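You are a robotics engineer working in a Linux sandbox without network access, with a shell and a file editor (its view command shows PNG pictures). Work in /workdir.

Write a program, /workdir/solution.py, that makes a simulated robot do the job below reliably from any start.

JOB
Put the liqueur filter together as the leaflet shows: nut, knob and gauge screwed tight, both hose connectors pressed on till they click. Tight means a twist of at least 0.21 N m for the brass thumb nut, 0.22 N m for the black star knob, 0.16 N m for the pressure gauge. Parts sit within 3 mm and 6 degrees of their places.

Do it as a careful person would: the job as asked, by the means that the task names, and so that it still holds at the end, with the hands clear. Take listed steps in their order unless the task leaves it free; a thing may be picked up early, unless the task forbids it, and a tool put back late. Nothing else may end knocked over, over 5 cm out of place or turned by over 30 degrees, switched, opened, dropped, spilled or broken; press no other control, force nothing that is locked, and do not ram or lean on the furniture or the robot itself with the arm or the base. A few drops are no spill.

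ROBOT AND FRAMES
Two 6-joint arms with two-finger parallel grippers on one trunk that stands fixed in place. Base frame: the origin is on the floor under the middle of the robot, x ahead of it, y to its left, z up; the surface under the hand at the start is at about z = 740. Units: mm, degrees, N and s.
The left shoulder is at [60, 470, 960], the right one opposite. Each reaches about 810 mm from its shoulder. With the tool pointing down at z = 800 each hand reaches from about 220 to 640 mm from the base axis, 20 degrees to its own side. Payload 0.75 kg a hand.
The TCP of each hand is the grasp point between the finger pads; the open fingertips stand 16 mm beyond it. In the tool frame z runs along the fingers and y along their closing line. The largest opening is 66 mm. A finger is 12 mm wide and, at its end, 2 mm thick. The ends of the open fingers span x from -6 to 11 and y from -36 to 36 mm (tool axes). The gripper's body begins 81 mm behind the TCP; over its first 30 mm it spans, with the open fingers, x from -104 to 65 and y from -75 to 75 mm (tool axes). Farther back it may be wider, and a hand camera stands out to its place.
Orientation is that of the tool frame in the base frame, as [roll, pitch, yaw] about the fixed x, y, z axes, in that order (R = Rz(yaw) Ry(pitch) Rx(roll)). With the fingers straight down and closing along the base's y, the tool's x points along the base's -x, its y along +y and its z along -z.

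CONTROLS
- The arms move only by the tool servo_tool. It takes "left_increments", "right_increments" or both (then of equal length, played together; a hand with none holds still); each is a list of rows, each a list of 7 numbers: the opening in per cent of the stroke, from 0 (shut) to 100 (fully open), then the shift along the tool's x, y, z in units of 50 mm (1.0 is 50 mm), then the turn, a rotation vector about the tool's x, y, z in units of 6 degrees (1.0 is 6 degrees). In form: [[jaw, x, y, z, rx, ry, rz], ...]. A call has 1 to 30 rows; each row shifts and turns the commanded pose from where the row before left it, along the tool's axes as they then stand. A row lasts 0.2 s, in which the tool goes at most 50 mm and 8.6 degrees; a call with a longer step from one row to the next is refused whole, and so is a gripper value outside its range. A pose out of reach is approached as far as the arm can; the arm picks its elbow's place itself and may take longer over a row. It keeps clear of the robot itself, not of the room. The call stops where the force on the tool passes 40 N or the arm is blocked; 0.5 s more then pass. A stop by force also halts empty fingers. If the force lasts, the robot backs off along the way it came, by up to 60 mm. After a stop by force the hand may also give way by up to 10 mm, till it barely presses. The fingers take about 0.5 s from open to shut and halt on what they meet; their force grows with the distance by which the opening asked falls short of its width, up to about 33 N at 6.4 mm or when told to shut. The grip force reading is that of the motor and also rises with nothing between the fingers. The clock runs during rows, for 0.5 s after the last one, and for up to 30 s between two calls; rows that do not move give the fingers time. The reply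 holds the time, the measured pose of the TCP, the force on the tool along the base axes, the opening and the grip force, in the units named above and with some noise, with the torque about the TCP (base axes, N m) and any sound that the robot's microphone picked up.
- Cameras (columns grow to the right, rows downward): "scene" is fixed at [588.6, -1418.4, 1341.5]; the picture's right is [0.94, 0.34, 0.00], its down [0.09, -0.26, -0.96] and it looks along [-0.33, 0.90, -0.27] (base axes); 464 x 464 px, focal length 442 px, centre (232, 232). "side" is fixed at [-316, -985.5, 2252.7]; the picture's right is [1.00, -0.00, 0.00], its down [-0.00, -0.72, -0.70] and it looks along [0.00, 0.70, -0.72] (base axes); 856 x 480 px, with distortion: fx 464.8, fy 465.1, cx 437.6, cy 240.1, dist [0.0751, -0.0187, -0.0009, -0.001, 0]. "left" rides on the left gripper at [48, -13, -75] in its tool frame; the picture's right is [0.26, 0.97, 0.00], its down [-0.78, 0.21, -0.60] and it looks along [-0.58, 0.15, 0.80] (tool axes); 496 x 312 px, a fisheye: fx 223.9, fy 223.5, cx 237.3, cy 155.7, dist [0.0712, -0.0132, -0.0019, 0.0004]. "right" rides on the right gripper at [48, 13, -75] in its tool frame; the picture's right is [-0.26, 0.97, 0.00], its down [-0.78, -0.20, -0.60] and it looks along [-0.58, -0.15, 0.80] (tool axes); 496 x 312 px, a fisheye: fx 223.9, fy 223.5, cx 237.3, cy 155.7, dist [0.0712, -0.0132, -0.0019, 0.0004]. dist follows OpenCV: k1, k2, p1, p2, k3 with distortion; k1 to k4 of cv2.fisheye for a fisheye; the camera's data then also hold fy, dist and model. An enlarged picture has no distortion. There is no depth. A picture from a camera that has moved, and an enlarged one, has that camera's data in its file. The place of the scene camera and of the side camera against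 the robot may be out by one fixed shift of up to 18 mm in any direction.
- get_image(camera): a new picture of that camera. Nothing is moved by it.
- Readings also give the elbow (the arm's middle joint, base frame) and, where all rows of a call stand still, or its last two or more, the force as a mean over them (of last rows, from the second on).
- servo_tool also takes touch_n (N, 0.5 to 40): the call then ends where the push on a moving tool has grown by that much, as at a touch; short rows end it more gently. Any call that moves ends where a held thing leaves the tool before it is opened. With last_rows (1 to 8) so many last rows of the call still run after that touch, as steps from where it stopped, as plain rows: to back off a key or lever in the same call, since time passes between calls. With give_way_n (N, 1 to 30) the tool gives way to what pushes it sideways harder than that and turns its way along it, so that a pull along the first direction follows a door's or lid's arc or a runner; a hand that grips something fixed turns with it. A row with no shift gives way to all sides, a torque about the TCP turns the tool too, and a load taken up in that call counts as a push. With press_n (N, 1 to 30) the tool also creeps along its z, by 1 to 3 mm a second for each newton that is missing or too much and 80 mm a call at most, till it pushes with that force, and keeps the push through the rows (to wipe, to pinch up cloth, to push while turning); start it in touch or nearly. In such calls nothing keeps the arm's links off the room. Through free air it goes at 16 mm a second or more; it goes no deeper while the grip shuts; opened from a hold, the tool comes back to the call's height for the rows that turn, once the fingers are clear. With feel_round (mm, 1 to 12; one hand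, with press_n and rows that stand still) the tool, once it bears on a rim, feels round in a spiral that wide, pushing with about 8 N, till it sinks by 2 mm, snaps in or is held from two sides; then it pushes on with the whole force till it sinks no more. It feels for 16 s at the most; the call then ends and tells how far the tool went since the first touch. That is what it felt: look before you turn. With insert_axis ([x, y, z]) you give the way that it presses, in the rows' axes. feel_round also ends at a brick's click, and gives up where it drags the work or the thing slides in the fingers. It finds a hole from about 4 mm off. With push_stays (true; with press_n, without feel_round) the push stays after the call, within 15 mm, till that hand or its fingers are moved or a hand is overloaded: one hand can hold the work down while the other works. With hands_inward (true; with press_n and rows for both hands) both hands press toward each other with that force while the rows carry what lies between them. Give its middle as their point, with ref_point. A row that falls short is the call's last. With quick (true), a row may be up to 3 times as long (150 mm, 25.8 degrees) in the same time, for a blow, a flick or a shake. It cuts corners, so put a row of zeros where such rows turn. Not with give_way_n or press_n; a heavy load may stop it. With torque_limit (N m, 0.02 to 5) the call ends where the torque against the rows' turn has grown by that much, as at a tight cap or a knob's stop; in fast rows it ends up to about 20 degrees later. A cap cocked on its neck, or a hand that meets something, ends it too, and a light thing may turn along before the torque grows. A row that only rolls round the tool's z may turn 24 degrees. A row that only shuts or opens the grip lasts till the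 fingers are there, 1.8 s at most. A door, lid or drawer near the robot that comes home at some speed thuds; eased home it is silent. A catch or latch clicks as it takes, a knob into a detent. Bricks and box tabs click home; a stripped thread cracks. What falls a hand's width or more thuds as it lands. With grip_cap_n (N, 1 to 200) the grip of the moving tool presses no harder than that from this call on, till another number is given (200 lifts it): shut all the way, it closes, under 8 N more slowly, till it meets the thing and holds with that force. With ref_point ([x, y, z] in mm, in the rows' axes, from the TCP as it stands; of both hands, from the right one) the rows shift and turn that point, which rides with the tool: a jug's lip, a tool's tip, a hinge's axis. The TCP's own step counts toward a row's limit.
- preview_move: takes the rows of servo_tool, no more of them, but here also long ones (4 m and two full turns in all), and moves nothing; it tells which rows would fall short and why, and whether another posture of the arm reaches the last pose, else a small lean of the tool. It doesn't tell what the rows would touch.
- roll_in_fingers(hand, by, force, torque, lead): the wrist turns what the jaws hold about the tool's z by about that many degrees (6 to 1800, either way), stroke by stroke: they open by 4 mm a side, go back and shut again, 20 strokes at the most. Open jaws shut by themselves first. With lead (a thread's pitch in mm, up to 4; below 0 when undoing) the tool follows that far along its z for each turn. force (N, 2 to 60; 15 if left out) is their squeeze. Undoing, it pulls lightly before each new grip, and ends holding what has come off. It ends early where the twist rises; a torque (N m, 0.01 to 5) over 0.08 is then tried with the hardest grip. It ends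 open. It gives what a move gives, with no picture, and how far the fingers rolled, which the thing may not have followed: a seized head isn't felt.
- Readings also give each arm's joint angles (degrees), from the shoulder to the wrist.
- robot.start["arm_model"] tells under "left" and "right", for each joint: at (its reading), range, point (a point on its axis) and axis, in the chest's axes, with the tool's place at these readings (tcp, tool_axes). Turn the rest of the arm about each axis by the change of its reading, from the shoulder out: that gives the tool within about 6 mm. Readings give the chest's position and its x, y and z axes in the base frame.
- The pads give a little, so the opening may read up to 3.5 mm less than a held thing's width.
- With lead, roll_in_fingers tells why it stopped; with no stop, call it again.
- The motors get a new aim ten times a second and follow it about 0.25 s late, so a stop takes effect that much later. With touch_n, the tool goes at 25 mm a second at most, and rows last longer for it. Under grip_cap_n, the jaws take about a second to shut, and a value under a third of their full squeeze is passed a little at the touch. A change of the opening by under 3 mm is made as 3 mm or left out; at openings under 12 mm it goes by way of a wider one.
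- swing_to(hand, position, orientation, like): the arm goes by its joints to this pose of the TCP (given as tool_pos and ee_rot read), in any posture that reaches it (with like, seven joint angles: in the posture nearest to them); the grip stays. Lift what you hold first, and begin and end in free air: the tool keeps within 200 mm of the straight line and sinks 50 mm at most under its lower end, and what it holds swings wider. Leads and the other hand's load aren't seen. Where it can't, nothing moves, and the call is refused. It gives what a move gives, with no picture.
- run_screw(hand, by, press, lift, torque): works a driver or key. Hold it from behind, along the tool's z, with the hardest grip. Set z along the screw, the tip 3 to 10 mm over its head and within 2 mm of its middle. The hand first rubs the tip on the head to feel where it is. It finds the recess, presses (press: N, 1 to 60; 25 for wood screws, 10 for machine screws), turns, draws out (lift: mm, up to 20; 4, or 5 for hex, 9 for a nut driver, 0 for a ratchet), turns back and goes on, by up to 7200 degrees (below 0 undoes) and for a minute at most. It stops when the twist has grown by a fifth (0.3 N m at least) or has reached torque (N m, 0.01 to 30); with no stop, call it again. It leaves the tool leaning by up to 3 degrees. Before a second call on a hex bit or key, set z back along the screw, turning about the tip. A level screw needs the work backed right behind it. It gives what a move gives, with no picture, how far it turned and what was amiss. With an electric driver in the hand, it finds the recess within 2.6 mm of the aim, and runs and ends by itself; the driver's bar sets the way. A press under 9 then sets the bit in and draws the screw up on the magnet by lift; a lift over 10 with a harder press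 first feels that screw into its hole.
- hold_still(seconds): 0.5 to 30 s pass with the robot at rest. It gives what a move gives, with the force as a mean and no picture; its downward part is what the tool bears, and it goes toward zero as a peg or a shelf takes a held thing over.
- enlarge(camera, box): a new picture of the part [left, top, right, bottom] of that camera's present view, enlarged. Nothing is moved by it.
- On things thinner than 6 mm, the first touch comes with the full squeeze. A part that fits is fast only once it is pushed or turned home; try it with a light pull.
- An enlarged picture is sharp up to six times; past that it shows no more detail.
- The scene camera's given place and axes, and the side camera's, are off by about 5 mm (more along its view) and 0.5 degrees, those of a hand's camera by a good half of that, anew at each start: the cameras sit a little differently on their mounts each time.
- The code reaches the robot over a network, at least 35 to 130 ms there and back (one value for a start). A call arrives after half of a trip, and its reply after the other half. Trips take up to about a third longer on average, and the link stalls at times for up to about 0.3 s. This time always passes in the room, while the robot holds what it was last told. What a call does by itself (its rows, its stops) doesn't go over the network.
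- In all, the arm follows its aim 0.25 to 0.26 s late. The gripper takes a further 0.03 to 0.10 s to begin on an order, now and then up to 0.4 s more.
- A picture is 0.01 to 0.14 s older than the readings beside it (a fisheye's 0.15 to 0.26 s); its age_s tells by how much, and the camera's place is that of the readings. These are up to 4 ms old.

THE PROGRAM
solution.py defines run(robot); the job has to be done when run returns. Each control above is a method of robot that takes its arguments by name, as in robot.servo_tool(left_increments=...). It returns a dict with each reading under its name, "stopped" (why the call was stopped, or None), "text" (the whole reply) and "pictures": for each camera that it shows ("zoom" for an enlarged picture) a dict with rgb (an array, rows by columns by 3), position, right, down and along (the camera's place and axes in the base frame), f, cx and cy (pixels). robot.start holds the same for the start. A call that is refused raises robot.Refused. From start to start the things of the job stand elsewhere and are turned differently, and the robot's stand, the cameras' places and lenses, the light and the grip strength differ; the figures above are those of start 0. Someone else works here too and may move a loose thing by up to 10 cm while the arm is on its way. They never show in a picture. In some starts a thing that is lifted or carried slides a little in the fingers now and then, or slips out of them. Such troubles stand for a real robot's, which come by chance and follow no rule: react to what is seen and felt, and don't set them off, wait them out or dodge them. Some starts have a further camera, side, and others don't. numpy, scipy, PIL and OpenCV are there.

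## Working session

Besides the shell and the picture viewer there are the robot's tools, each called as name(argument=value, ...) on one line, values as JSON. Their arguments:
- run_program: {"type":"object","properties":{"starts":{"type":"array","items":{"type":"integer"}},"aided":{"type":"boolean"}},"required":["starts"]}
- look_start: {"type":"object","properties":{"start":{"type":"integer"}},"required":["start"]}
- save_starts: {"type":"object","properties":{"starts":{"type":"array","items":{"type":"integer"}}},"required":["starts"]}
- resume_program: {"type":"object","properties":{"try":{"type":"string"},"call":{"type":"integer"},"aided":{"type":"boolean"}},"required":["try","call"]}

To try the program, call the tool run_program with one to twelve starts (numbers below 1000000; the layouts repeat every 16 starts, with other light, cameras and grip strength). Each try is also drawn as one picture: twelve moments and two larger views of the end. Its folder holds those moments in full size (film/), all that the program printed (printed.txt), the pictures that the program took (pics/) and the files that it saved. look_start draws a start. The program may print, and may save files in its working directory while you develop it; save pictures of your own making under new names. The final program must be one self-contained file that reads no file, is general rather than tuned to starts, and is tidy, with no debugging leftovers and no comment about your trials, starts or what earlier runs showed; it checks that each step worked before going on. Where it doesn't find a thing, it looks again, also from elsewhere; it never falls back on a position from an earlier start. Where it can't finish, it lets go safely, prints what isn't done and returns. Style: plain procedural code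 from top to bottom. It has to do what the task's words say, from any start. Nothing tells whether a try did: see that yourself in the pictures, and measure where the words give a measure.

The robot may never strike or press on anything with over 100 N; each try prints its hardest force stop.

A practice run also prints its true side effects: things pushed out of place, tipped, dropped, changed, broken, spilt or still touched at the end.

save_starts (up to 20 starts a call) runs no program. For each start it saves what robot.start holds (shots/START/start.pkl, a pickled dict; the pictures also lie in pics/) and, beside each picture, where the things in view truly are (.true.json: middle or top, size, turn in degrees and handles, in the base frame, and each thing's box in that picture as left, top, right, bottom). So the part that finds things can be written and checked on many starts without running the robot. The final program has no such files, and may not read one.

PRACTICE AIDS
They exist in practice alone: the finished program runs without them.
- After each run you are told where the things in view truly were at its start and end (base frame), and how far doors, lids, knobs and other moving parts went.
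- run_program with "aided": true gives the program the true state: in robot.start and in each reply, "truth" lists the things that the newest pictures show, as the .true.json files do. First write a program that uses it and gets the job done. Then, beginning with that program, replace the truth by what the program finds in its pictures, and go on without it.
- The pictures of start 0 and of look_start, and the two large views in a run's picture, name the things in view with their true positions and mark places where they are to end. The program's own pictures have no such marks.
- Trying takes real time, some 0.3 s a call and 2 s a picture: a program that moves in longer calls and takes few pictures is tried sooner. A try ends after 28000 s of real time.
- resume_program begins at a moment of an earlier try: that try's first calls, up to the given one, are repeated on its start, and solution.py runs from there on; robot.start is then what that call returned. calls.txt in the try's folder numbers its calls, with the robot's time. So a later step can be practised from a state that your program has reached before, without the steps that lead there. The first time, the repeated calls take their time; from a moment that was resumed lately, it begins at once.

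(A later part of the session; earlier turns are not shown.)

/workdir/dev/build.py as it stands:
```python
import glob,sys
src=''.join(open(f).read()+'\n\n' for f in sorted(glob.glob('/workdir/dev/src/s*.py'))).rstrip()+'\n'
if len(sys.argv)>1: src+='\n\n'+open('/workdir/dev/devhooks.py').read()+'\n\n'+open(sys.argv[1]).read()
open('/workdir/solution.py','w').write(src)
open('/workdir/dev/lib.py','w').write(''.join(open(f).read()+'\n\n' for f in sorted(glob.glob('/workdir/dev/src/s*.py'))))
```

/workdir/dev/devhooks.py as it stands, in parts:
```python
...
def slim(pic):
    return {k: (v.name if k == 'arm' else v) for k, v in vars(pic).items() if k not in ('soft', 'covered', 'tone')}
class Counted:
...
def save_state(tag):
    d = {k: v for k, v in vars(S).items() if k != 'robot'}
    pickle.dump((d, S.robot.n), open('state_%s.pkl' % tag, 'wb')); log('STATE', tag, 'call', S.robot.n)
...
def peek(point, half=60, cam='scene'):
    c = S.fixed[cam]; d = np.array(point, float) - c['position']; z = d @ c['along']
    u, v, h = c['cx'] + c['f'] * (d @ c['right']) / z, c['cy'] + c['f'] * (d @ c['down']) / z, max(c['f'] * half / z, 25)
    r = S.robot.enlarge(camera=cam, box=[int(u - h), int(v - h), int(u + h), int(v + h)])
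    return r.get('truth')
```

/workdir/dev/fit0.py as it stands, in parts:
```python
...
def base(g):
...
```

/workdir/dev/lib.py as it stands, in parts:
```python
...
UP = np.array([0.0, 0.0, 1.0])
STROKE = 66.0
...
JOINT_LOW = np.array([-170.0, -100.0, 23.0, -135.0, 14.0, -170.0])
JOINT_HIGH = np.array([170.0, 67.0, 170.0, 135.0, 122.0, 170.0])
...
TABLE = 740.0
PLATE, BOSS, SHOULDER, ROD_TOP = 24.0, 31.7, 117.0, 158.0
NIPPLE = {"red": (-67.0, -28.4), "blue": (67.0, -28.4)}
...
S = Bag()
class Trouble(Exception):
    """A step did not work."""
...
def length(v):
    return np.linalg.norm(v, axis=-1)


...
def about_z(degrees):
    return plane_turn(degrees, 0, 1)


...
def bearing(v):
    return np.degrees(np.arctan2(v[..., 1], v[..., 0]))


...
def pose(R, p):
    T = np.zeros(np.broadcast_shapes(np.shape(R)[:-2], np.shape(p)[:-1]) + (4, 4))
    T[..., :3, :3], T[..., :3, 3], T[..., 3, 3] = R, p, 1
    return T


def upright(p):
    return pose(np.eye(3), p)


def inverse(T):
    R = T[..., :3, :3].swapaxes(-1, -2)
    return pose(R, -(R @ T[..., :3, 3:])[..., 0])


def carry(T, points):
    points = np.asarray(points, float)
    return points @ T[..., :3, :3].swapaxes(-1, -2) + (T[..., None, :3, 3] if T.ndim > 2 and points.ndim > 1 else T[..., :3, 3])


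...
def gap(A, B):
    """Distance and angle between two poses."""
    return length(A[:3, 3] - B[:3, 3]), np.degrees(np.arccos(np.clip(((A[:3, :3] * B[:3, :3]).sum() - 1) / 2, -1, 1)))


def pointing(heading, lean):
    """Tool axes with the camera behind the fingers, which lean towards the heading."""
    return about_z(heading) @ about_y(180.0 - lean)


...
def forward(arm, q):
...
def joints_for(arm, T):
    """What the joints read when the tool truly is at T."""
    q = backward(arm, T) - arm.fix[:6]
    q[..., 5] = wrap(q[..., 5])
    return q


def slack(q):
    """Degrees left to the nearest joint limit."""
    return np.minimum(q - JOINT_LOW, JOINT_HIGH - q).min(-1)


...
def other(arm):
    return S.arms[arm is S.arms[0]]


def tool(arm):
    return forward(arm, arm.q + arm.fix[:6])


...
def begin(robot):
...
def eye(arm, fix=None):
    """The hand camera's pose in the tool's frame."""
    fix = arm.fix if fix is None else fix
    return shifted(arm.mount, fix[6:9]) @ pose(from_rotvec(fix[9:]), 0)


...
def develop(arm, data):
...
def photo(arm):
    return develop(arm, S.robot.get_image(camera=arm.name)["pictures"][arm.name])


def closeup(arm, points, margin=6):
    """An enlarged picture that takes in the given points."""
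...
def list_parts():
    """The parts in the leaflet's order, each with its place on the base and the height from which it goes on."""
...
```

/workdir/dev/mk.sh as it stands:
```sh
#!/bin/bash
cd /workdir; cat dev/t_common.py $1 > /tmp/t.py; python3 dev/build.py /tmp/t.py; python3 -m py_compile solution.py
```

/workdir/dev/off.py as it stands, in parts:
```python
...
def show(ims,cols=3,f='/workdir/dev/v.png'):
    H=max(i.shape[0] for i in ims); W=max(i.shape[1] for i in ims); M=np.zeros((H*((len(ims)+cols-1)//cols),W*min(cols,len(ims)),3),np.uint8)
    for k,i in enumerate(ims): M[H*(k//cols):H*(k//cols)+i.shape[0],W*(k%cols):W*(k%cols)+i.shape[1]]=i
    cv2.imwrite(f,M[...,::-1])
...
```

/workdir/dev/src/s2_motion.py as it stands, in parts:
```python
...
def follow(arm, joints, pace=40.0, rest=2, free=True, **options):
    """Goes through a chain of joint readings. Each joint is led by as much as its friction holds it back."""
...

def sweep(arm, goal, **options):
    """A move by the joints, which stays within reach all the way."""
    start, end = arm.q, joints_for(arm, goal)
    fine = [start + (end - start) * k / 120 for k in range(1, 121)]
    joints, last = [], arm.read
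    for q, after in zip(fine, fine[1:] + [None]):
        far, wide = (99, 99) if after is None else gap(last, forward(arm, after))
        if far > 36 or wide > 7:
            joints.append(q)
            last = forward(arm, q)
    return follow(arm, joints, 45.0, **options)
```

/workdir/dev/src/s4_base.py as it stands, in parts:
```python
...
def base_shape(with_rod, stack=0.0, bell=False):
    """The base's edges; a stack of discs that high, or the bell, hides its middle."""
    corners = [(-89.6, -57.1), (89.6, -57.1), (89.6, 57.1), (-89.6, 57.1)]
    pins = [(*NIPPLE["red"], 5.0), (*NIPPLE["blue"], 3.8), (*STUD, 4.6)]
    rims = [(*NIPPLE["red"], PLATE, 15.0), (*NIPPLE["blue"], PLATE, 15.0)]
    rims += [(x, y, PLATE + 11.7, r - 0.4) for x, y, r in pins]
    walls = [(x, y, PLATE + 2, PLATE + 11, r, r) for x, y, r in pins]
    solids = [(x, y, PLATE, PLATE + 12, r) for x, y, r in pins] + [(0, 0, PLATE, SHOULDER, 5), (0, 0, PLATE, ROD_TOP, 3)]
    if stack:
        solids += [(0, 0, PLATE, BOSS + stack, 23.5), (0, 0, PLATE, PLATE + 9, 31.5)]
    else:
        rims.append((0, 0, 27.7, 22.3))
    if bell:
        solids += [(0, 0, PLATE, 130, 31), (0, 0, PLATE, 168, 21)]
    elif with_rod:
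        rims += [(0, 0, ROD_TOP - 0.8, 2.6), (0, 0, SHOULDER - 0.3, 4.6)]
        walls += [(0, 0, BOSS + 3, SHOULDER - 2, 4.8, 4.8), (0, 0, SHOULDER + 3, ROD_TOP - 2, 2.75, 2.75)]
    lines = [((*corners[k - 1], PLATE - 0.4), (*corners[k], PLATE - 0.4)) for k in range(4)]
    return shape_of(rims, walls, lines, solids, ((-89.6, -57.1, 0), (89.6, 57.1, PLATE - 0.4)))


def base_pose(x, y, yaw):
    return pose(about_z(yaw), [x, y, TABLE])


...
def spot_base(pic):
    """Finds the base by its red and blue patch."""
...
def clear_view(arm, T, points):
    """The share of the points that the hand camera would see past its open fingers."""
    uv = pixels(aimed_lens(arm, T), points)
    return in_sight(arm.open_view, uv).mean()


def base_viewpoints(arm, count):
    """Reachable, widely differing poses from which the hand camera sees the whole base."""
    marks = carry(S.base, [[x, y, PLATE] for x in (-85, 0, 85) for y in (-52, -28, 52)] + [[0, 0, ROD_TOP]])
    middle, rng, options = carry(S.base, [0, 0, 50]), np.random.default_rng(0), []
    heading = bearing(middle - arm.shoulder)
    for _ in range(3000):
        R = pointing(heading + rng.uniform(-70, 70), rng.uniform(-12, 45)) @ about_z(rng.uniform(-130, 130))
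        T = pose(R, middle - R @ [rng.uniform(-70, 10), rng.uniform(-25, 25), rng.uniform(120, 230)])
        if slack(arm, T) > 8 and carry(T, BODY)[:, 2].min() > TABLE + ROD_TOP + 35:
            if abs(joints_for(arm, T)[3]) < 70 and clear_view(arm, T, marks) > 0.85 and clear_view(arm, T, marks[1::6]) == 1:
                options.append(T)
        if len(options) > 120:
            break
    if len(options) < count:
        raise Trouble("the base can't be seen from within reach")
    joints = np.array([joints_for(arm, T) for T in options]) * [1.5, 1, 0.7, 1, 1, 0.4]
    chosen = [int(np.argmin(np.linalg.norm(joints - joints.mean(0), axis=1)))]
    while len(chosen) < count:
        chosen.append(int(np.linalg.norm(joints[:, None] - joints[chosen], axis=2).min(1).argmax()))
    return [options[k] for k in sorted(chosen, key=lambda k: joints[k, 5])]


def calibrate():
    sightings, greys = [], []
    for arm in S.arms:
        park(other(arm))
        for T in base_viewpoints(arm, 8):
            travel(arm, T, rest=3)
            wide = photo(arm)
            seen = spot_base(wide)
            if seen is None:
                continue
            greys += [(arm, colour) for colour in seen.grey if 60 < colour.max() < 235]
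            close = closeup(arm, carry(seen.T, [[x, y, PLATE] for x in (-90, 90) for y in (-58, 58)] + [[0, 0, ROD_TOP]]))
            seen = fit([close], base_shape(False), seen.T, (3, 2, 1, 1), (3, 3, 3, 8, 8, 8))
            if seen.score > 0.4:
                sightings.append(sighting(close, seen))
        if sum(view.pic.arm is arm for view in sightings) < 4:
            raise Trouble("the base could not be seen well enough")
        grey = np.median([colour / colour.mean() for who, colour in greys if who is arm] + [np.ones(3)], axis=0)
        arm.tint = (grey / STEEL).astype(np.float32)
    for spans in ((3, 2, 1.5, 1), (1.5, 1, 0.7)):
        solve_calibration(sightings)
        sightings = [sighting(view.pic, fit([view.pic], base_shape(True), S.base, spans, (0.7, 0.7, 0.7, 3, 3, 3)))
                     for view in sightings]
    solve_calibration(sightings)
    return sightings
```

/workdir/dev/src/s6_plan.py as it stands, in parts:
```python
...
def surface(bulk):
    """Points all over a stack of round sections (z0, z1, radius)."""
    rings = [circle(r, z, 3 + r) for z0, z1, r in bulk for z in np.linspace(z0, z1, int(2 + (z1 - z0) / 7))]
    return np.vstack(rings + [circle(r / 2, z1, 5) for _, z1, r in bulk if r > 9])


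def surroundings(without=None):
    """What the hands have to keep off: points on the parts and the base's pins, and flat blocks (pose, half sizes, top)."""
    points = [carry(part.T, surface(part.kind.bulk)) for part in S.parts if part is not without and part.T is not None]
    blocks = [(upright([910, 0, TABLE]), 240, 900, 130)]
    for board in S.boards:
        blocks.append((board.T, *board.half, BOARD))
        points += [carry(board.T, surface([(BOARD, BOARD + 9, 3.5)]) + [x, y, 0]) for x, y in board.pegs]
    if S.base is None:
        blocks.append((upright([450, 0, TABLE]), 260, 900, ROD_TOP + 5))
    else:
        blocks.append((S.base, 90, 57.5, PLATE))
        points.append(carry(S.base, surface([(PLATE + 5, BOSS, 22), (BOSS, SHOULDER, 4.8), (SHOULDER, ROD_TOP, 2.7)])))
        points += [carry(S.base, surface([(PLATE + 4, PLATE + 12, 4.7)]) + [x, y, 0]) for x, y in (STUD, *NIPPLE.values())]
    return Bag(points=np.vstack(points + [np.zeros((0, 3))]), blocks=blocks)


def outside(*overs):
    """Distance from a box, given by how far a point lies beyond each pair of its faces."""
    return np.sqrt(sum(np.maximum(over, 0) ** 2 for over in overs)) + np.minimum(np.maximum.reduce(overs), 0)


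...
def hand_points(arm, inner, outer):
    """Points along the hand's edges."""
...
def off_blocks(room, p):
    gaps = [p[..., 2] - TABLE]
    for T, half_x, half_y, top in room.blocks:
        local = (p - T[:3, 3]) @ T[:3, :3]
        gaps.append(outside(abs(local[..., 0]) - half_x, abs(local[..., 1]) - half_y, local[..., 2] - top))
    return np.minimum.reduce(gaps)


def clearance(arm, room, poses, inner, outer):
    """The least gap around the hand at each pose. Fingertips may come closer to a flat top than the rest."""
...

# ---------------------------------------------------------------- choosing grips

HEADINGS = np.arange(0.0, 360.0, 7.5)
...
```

View /workdir/dev/v.png

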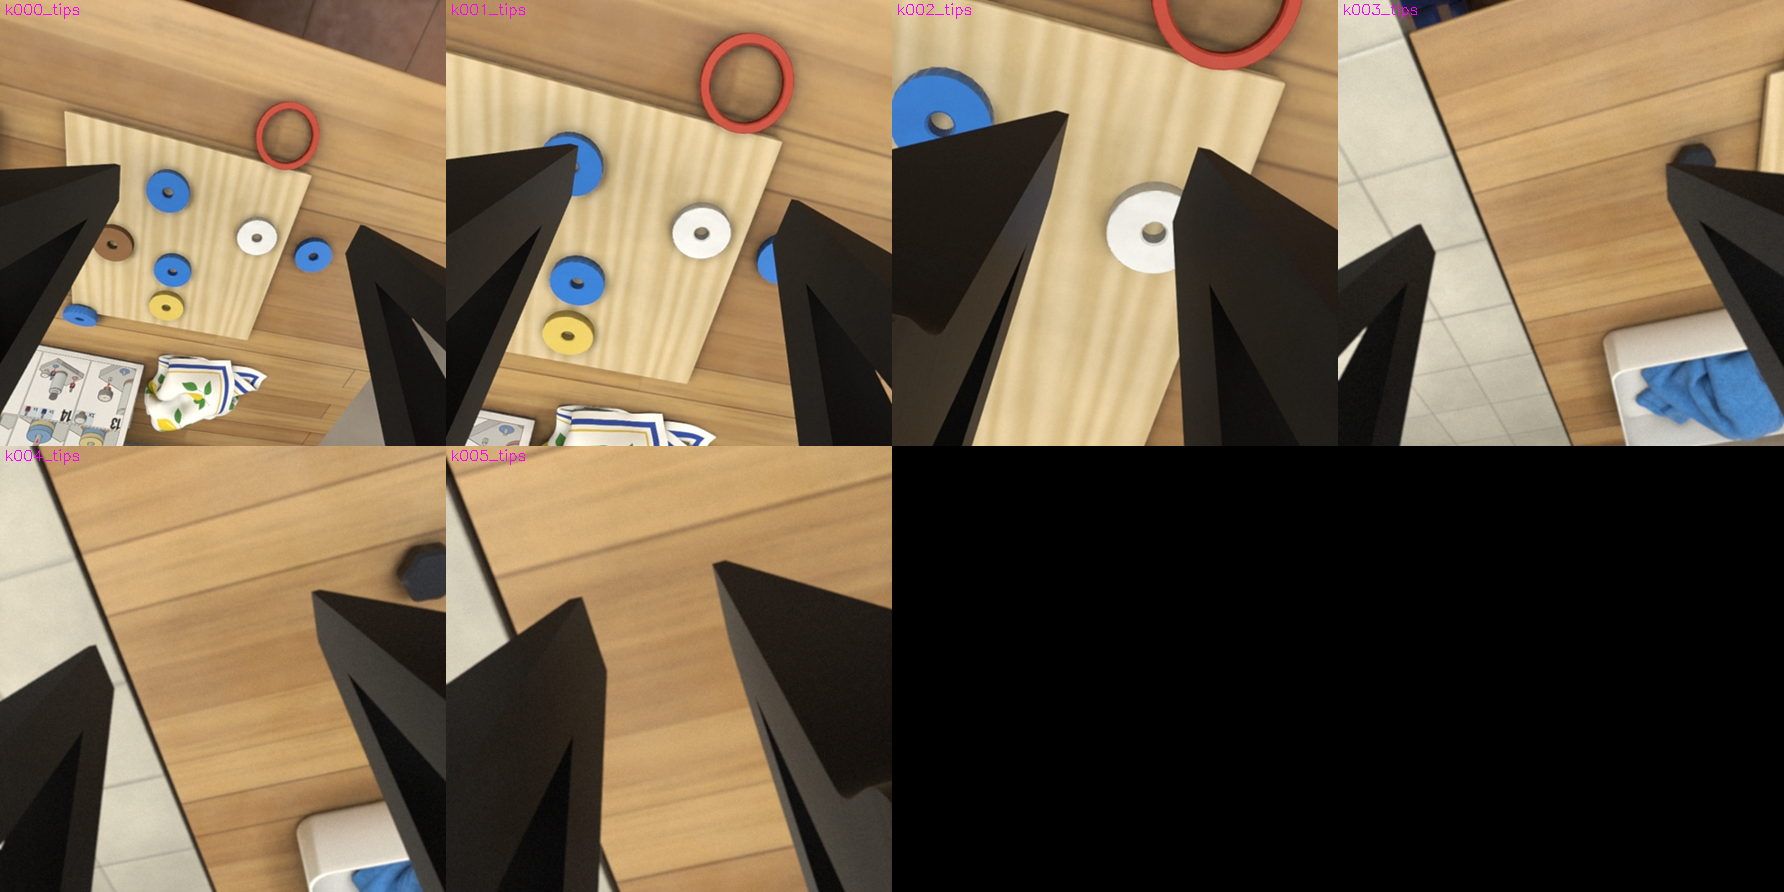

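```bash
cd /workdir; python3 - <<'E'
import re
p='dev/src/s2_motion.py'; s=open(p).read()
s=s[:s.index('def sweep(')].rstrip()+'\n'
open(p,'w').write(s)

p='dev/src/s6_plan.py'; s=open(p).read()
s=s.replace('''    blocks = [(upright([910, 0, TABLE]), 240, 900, 130)]
''','''    blocks = [(upright([910, 0, TABLE]), 240, 900, 130), (upright([960, 0, TABLE]), 240, 900, 900), (upright([-40, 0, TABLE]), 215, 580, 95)]
''')
s=s.replace('''# ---------------------------------------------------------------- choosing grips
''','''def load_clearance(room, kind, poses):
    """The least gap around a carried part at each of its poses."""
    gaps = off_blocks(room, carry(poses, surface(kind.bulk))).min(-1)
    if len(room.points):
        local = carry(inverse(poses), room.points)
        for z0, z1, r in kind.bulk:
            gaps = np.minimum(gaps, outside(length(local[..., :2]) - r, abs(local[..., 2] - (z0 + z1) / 2) - (z1 - z0) / 2).min(-1))
    return gaps


def travel(arm, goal, **options):
    """Goes to a pose in free air by the joints, arching as high over the things on the table as is needed."""
    room, start, end = surroundings(arm.held), arm.q, joints_for(arm, goal)
    share = np.linspace(0, 1, 201)[:, None]
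    best = None
    for lift in (0, 4, 8, 13, 19, 26, 34):
        ramp = min(0.3, lift / (2 * lift + abs(end - start)[:3].max() + 1e-6)) + 1e-6
        path = (start + (end - start) * np.clip((share - 0.7 * ramp) / (1 - 1.4 * ramp), 0, 1)
                + lift * np.clip(np.minimum(share, 1 - share) / ramp, 0, 1) * [0, -1, 0.55, 0, 0.3, 0])
        path = np.clip(path, np.minimum(JOINT_LOW, np.minimum(start, end)), np.maximum(JOINT_HIGH, np.maximum(start, end)))
        poses = forward(arm, path[::4] + arm.fix[:6])
        gaps = clearance(arm, room, poses, arm.width, arm.width)
        if arm.held:
            gaps = np.minimum(gaps, load_clearance(room, arm.held.kind, poses @ arm.G))
        away = [length(poses[:, :3, 3] - poses[k, :3, 3]) for k in (0, -1)]
        spare = (gaps - np.minimum(25, np.minimum(gaps[0] + 0.1 * away[0], gaps[-1] + 0.1 * away[1]) - 4)).min()
        if best is None or spare > best[0]:
            best = spare, path
        if spare >= 0:
            break
    if best[0] < -15:
        raise Trouble("no free way was found for the arm")
    poses, joints, last = forward(arm, best[1]), [], arm.read
    for k in range(1, len(poses)):
        far, wide = gap(last, poses[k + 1]) if k + 1 < len(poses) else (99, 99)
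        if far > (30 if arm.held else 38) or wide > 7:
            joints.append(best[1][k])
            last = poses[k]
    return follow(arm, joints, 45.0, **options)


def park(arm):
    goal = pose(pointing(0, 5), [290, 500 * arm.side, 1010])
    if gap(tool(arm), goal)[0] > 40:
        travel(arm, goal, rest=0)


# ---------------------------------------------------------------- choosing grips
''')
open(p,'w').write(s)

p='dev/src/s4_base.py'; s=open(p).read()
a=s.index('def base_viewpoints'); b=s.index('def calibrate')
s=s[:a]+'''def base_viewpoints(arm, count):
    """Reachable, widely differing poses from which the hand camera sees the whole base."""
    marks = carry(S.base, [[x, y, PLATE] for x in (-85, 0, 85) for y in (-52, -28, 52)] + [[0, 0, ROD_TOP]])
    middle, draw = carry(S.base, [0, 0, 50]), np.random.default_rng(0).uniform
    R = pointing(bearing(middle - arm.shoulder) + draw(-70, 70, 6000), draw(-12, 45, 6000)) @ about_z(draw(-130, 130, 6000))
    poses = pose(R, middle - (R @ draw([[-70], [-25], [120]], [[10], [25], [230]], (6000, 3, 1)))[..., 0])
    joints = joints_for(arm, poses)
    edges = carry(poses, hand_points(arm, STROKE, STROKE))
    fine = (slack(joints) > 8) & (abs(joints[:, 3]) < 70) & (edges[..., 2].min(1) > TABLE + ROD_TOP + 35) & (edges[..., 0].max(1) < 690)
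    options = [T for T in poses[fine][:900] if clear_view(arm, T, marks) > 0.85 and clear_view(arm, T, marks[1::6]) == 1][:120]
    if len(options) < count:
        raise Trouble("the base can't be seen from within reach")
    joints = joints_for(arm, np.array(options)) * [1.5, 1, 0.7, 1, 1, 0.4]
    chosen = [int(np.argmin(length(joints - joints.mean(0))))]
    while len(chosen) < count:
        chosen.append(int(length(joints[:, None] - joints[chosen]).min(1).argmax()))
    return [options[k] for k in sorted(chosen, key=lambda k: joints[k, 5])]


def lookouts(arm):
    """Poses from which a hand camera overlooks its half of the table."""
    return [pose(pointing(0, 6), [x, y * arm.side, 975]) for x, y in ((285, 130), (435, 130), (435, 390), (285, 390))]


def find_base():
    for k in range(4):
        for arm in S.arms:
            park(other(arm))
            travel(arm, lookouts(arm)[k])
            seen = spot_base(photo(arm))
            if seen:
                S.base = base_pose(*seen.T[:2, 3], bearing(seen.T[:, 0]))
                return
    raise Trouble("the base was not found")


'''+s[b:]
s=s.replace("        rims.append((0, 0, 27.7, 22.3))\n","        rims.append((0, 0, BOSS - 0.2, 21.6))\n")
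s=s.replace("(*NIPPLE[\"blue\"], 3.8)","(*NIPPLE[\"blue\"], 4.5)")
open(p,'w').write(s)
E
cat > dev/t_common.py <<'E'
def start(robot):
    begin(Counted(robot)); S.fixed={k:{a:b for a,b in v.items() if a!='rgb'} for k,v in robot.start['pictures'].items()}
    S.truth0=robot.start.get('truth')
def ball(p,r): return p+r*np.r_[np.eye(3),-np.eye(3)]
def where(*names):
    T=peek(S.base[:3,3]+UP*80,110)
    for t in T:
        if any(n in t['name'] for n in names): log('   truth',t['name'],t['centre'],t['yaw'],t['tilt'])
E
cat > dev/t_sv.py <<'E'
def run(robot):
    start(robot); t0=time.time(); D=dict(tips=[],survey=[],wide=[],truth={})
    def note():
        for t in S.reply.get('truth') or []: D['truth'][t['name'],tuple(t['centre'])]=t
    def zoom(arm,box):
        r=S.robot.enlarge(camera=arm.name,box=box)
        for t in r.get('truth') or []: D['truth'][t['name'],tuple(t['centre'])]=t
        return develop(arm,r['pictures']['zoom'])
    D['starts']=[slim(a.open_view) for a in S.arms]
    find_base(); log('base found',S.reply['t'],S.base[:3,3])
    V=calibrate(); log('cal',S.reply['t'],[round(v.miss,1) for v in V])
    D['cal']=[slim(v.pic) for v in V]; D['sight']=[(v.T,v.weights) for v in V]
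    for arm in S.arms[::-1]:
        park(other(arm))
        for k,T in enumerate(lookouts(arm)):
            travel(arm,T); D['wide'].append(slim(photo(arm)))
            for u in (40,236): D['survey'].append(slim(zoom(arm,[u,0,u+200,200])))
            if k in (1,3): D['tips'].append(slim(closeup(arm,carry(tool(arm),[[2,y*42,z] for y in (-1,1) for z in (0,16)]))))
    park(S.arms[0])
    B=[t for t in D['truth'].values() if t['name']=='filter base'][0]
    print('err',S.base[:2,3]-B['centre'][:2],round(bearing(S.base[:,0])-B['yaw'],2),'t',S.reply['t'],round(time.time()-t0))
    D['arms']=[dict(vars(a),open_view=None) for a in S.arms]; D['base']=S.base
    pickle.dump(D,open('sv.pkl','wb')); save_state('sv')
E
dev/mk.sh dev/t_sv.py
```

```text
(no output)
```

run_program(starts=[16,17], aided=true)

```text
start 16: the program ran to its end; ended at 97 s after 89 calls; force stops 0; side effects: none; picture: runs/013_start16/film.png
truly, at the start (base frame, mm): filter base middle [442.0, 110.0, 819.0], turned -10.0 degrees; red seal ring middle [324.0, 448.0, 748.0], turned 87.0 degrees; blue spacer disc middle [445.0, 523.0, 745.0], turned 116.0 degrees; brown filter pad middle [481.0, 295.0, 754.0], turned -132.0 degrees; blue spacer disc middle [609.0, 257.0, 752.0], turned -98.0 degrees; yellow filter pad middle [560.0, 365.0, 754.0], turned -90.0 degrees; blue spacer disc middle [502.0, 365.0, 754.0], turned -94.0 degrees; white filter pad middle [432.0, 449.0, 754.0], turned -176.0 degrees; blue spacer disc middle [404.0, 347.0, 754.0], turned 118.0 degrees; clear filter bell middle [553.0, -46.0, 804.0], turned 84.0 degrees; brass thumb nut middle [345.0, -177.0, 752.0], turned -72.0 degrees; black star knob middle [415.0, -275.0, 750.0], turned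 -96.0 degrees; pressure gauge middle [462.0, -86.0, 765.0], turned -40.0 degrees; red hose connector middle [415.0, -155.0, 760.0], turned 19.0 degrees; blue hose connector middle [558.0, -124.0, 760.0], turned -167.0 degrees; fittings board middle [478.0, -125.0, 749.0], turned -90.0 degrees
truly, at the end (base frame, mm): filter base middle [442.0, 110.0, 819.0], turned -10.0 degrees; red seal ring middle [324.0, 448.0, 748.0], turned 87.0 degrees; blue spacer disc middle [445.0, 523.0, 745.0], turned 116.0 degrees; brown filter pad middle [481.0, 295.0, 754.0], turned -132.0 degrees; blue spacer disc middle [609.0, 257.0, 752.0], turned -98.0 degrees; yellow filter pad middle [560.0, 365.0, 754.0], turned -90.0 degrees; blue spacer disc middle [502.0, 365.0, 754.0], turned -94.0 degrees; white filter pad middle [432.0, 449.0, 754.0], turned -176.0 degrees; blue spacer disc middle [404.0, 347.0, 754.0], turned 118.0 degrees; clear filter bell middle [553.0, -46.0, 804.0], turned 84.0 degrees; brass thumb nut middle [345.0, -177.0, 752.0], turned -72.0 degrees; black star knob middle [415.0, -275.0, 750.0], turned -96.0 degrees; pressure gauge middle [462.0, -86.0, 765.0], turned -40.0 degrees; red hose connector middle [415.0, -155.0, 760.0], turned 19.0 degrees; blue hose connector middle [558.0, -124.0, 760.0], turned -167.0 degrees; disc board middle [478.0, 365.0, 744.0], turned -90.0 degrees
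err [9.19 6.01] -0.05 t 97.3 86

start 17: the program ran to its end; ended at 103 s after 96 calls; force stops 0; side effects: none; picture: runs/013_start17/film.png
truly, at the start (base frame, mm): filter base middle [426.0, -144.0, 819.0], turned 33.0 degrees; red seal ring middle [396.0, 115.0, 753.0], turned -90.0 degrees; blue spacer disc middle [519.0, 185.0, 754.0], turned 167.0 degrees; brown filter pad middle [478.0, 35.0, 754.0], turned -90.0 degrees; blue spacer disc middle [547.0, 10.0, 754.0], turned -62.0 degrees; yellow filter pad middle [538.0, 118.0, 754.0], turned -2.0 degrees; blue spacer disc middle [478.0, 115.0, 754.0], turned -90.0 degrees; white filter pad middle [539.0, 280.0, 745.0], turned -28.0 degrees; blue spacer disc middle [379.0, 0.0, 754.0], turned -57.0 degrees; clear filter bell middle [529.0, -371.0, 804.0], turned -44.0 degrees; brass thumb nut middle [342.0, -356.0, 752.0], turned -83.0 degrees; black star knob middle [430.0, -508.0, 750.0], turned 62.0 degrees; pressure gauge middle [413.0, -265.0, 760.0], turned -179.0 degrees; red hose connector middle [424.0, -388.0, 760.0], turned -38.0 degrees; blue hose connector middle [474.0, -234.0, 751.0], turned -66.0 degrees; disc board middle [478.0, 115.0, 744.0], turned -90.0 degrees
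truly, at the end (base frame, mm): filter base middle [426.0, -144.0, 819.0], turned 33.0 degrees; red seal ring middle [396.0, 115.0, 753.0], turned -90.0 degrees; blue spacer disc middle [519.0, 185.0, 754.0], turned 167.0 degrees; brown filter pad middle [478.0, 35.0, 754.0], turned -90.0 degrees; blue spacer disc middle [547.0, 10.0, 754.0], turned -62.0 degrees; yellow filter pad middle [538.0, 118.0, 754.0], turned -2.0 degrees; blue spacer disc middle [478.0, 115.0, 754.0], turned -90.0 degrees; white filter pad middle [539.0, 280.0, 745.0], turned -28.0 degrees; blue spacer disc middle [379.0, 0.0, 754.0], turned -57.0 degrees; clear filter bell middle [529.0, -371.0, 804.0], turned -44.0 degrees; brass thumb nut middle [342.0, -356.0, 752.0], turned -83.0 degrees; black star knob middle [430.0, -508.0, 750.0], turned 62.0 degrees; pressure gauge middle [413.0, -265.0, 760.0], turned -179.0 degrees; red hose connector middle [424.0, -388.0, 760.0], turned -38.0 degrees; blue hose connector middle [474.0, -234.0, 751.0], turned -66.0 degrees; fittings board middle [478.0, -375.0, 749.0], turned -90.0 degrees
err [-1.59  0.73] 0.48 t 103.3 93
```

```bash
cd /workdir/dev; cat ../runs/013_start1*/log.txt; cat >> off.py <<'E'
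def load_sv(path):
    D=pickle.load(open(path,'rb')); S.arms=[Bag(**a) for a in D['arms']]; S.stack=0.; S.bell_on=False; S.base=D['base']; S.boards=[]; S.parts=list_parts()
    for a in S.arms:
        if not hasattr(a,'seat'): a.seat=np.zeros(3)
    return D
E
python3 - <<'E'
from off import *
D=load_sv('../runs/013_start17/sv.pkl')
show([cv2.resize(d['rgb'],None,fx=.75,fy=.75,interpolation=cv2.INTER_AREA) for d in D['survey']],4)
print(D['survey'][0]['f'],D['survey'][0]['cx'])
E
```

```text
base found 5.2 [421.59 118.68 740.  ]
cal 72.2 [np.float64(2.0), np.float64(2.3), np.float64(2.2), np.float64(0.8), np.float64(1.2), np.float64(1.9), np.float64(3.7), np.float64(2.1), np.float64(2.0), np.float64(0.9), np.float64(2.3), np.float64(1.6), np.float64(2.9)]
STATE sv call 89
base found 10.2 [ 420.57 -149.04  740.  ]
cal 77.2 [np.float64(2.9), np.float64(1.9), np.float64(1.1), np.float64(1.6), np.float64(1.4), np.float64(0.5), np.float64(0.7), np.float64(1.7), np.float64(3.5), np.float64(1.6), np.float64(1.9), np.float64(0.9), np.float64(1.8), np.float64(1.6), np.float64(1.7), np.float64(1.3)]
STATE sv call 96
352.1 491.0
```

View /workdir/dev/v.png

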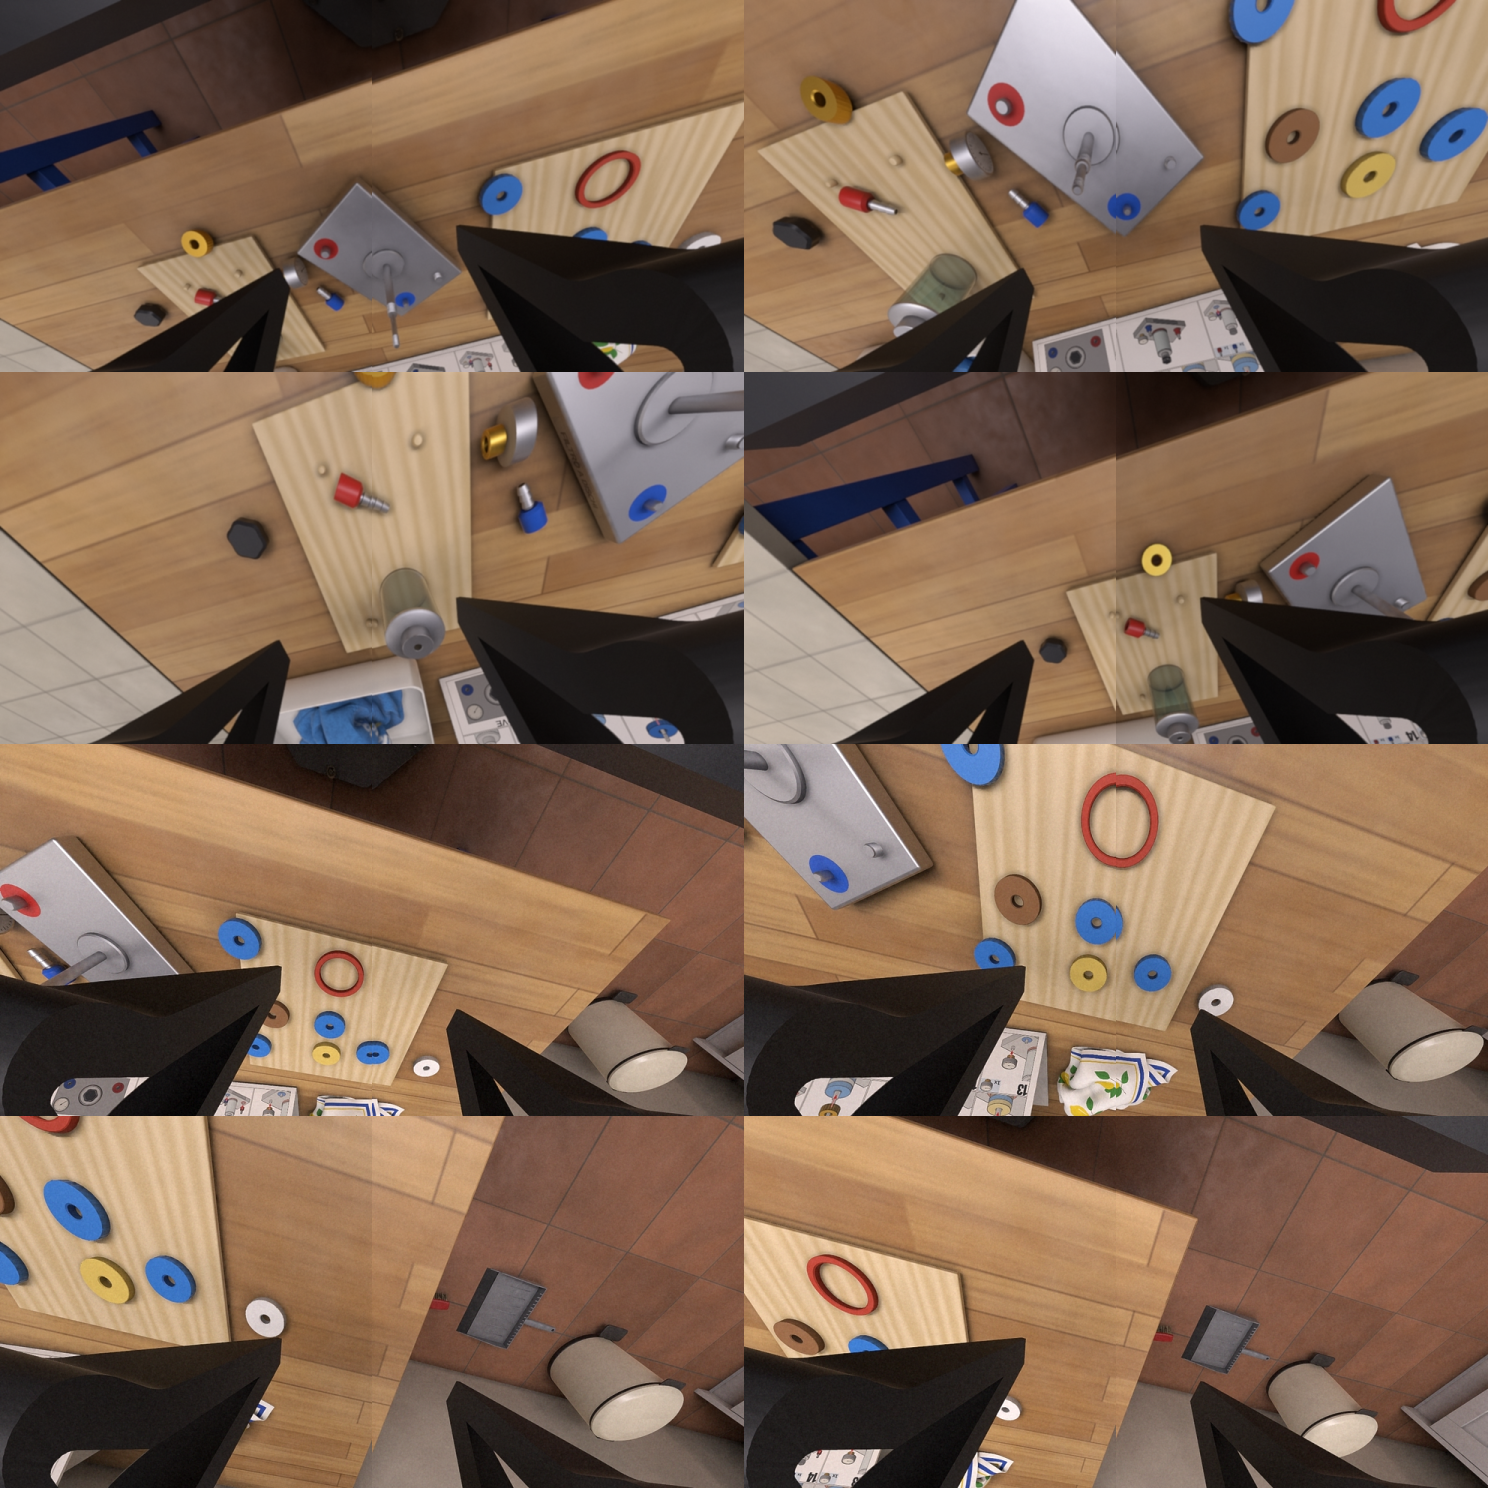

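```bash
cd /workdir; sed -i 's/for x, y in ((285, 130), (435, 130), (435, 390), (285, 390))\]/for x, y in ((300, 120), (470, 130), (390, 250), (475, 370), (300, 370))]/; s/    for k in range(4):\n        for arm in S.arms:/XX/' dev/src/s4_base.py; python3 - <<'E'
p='/workdir/dev/src/s4_base.py'; s=open(p).read()
s=s.replace("def find_base():\n    for k in range(4):","def find_base():\n    for k in range(5):"); open(p,'w').write(s)
E
sed -i 's/if k in (1,3)/if k in (1,4)/' dev/t_sv.py; dev/mk.sh dev/t_sv.py
```

```text
(no output)
```

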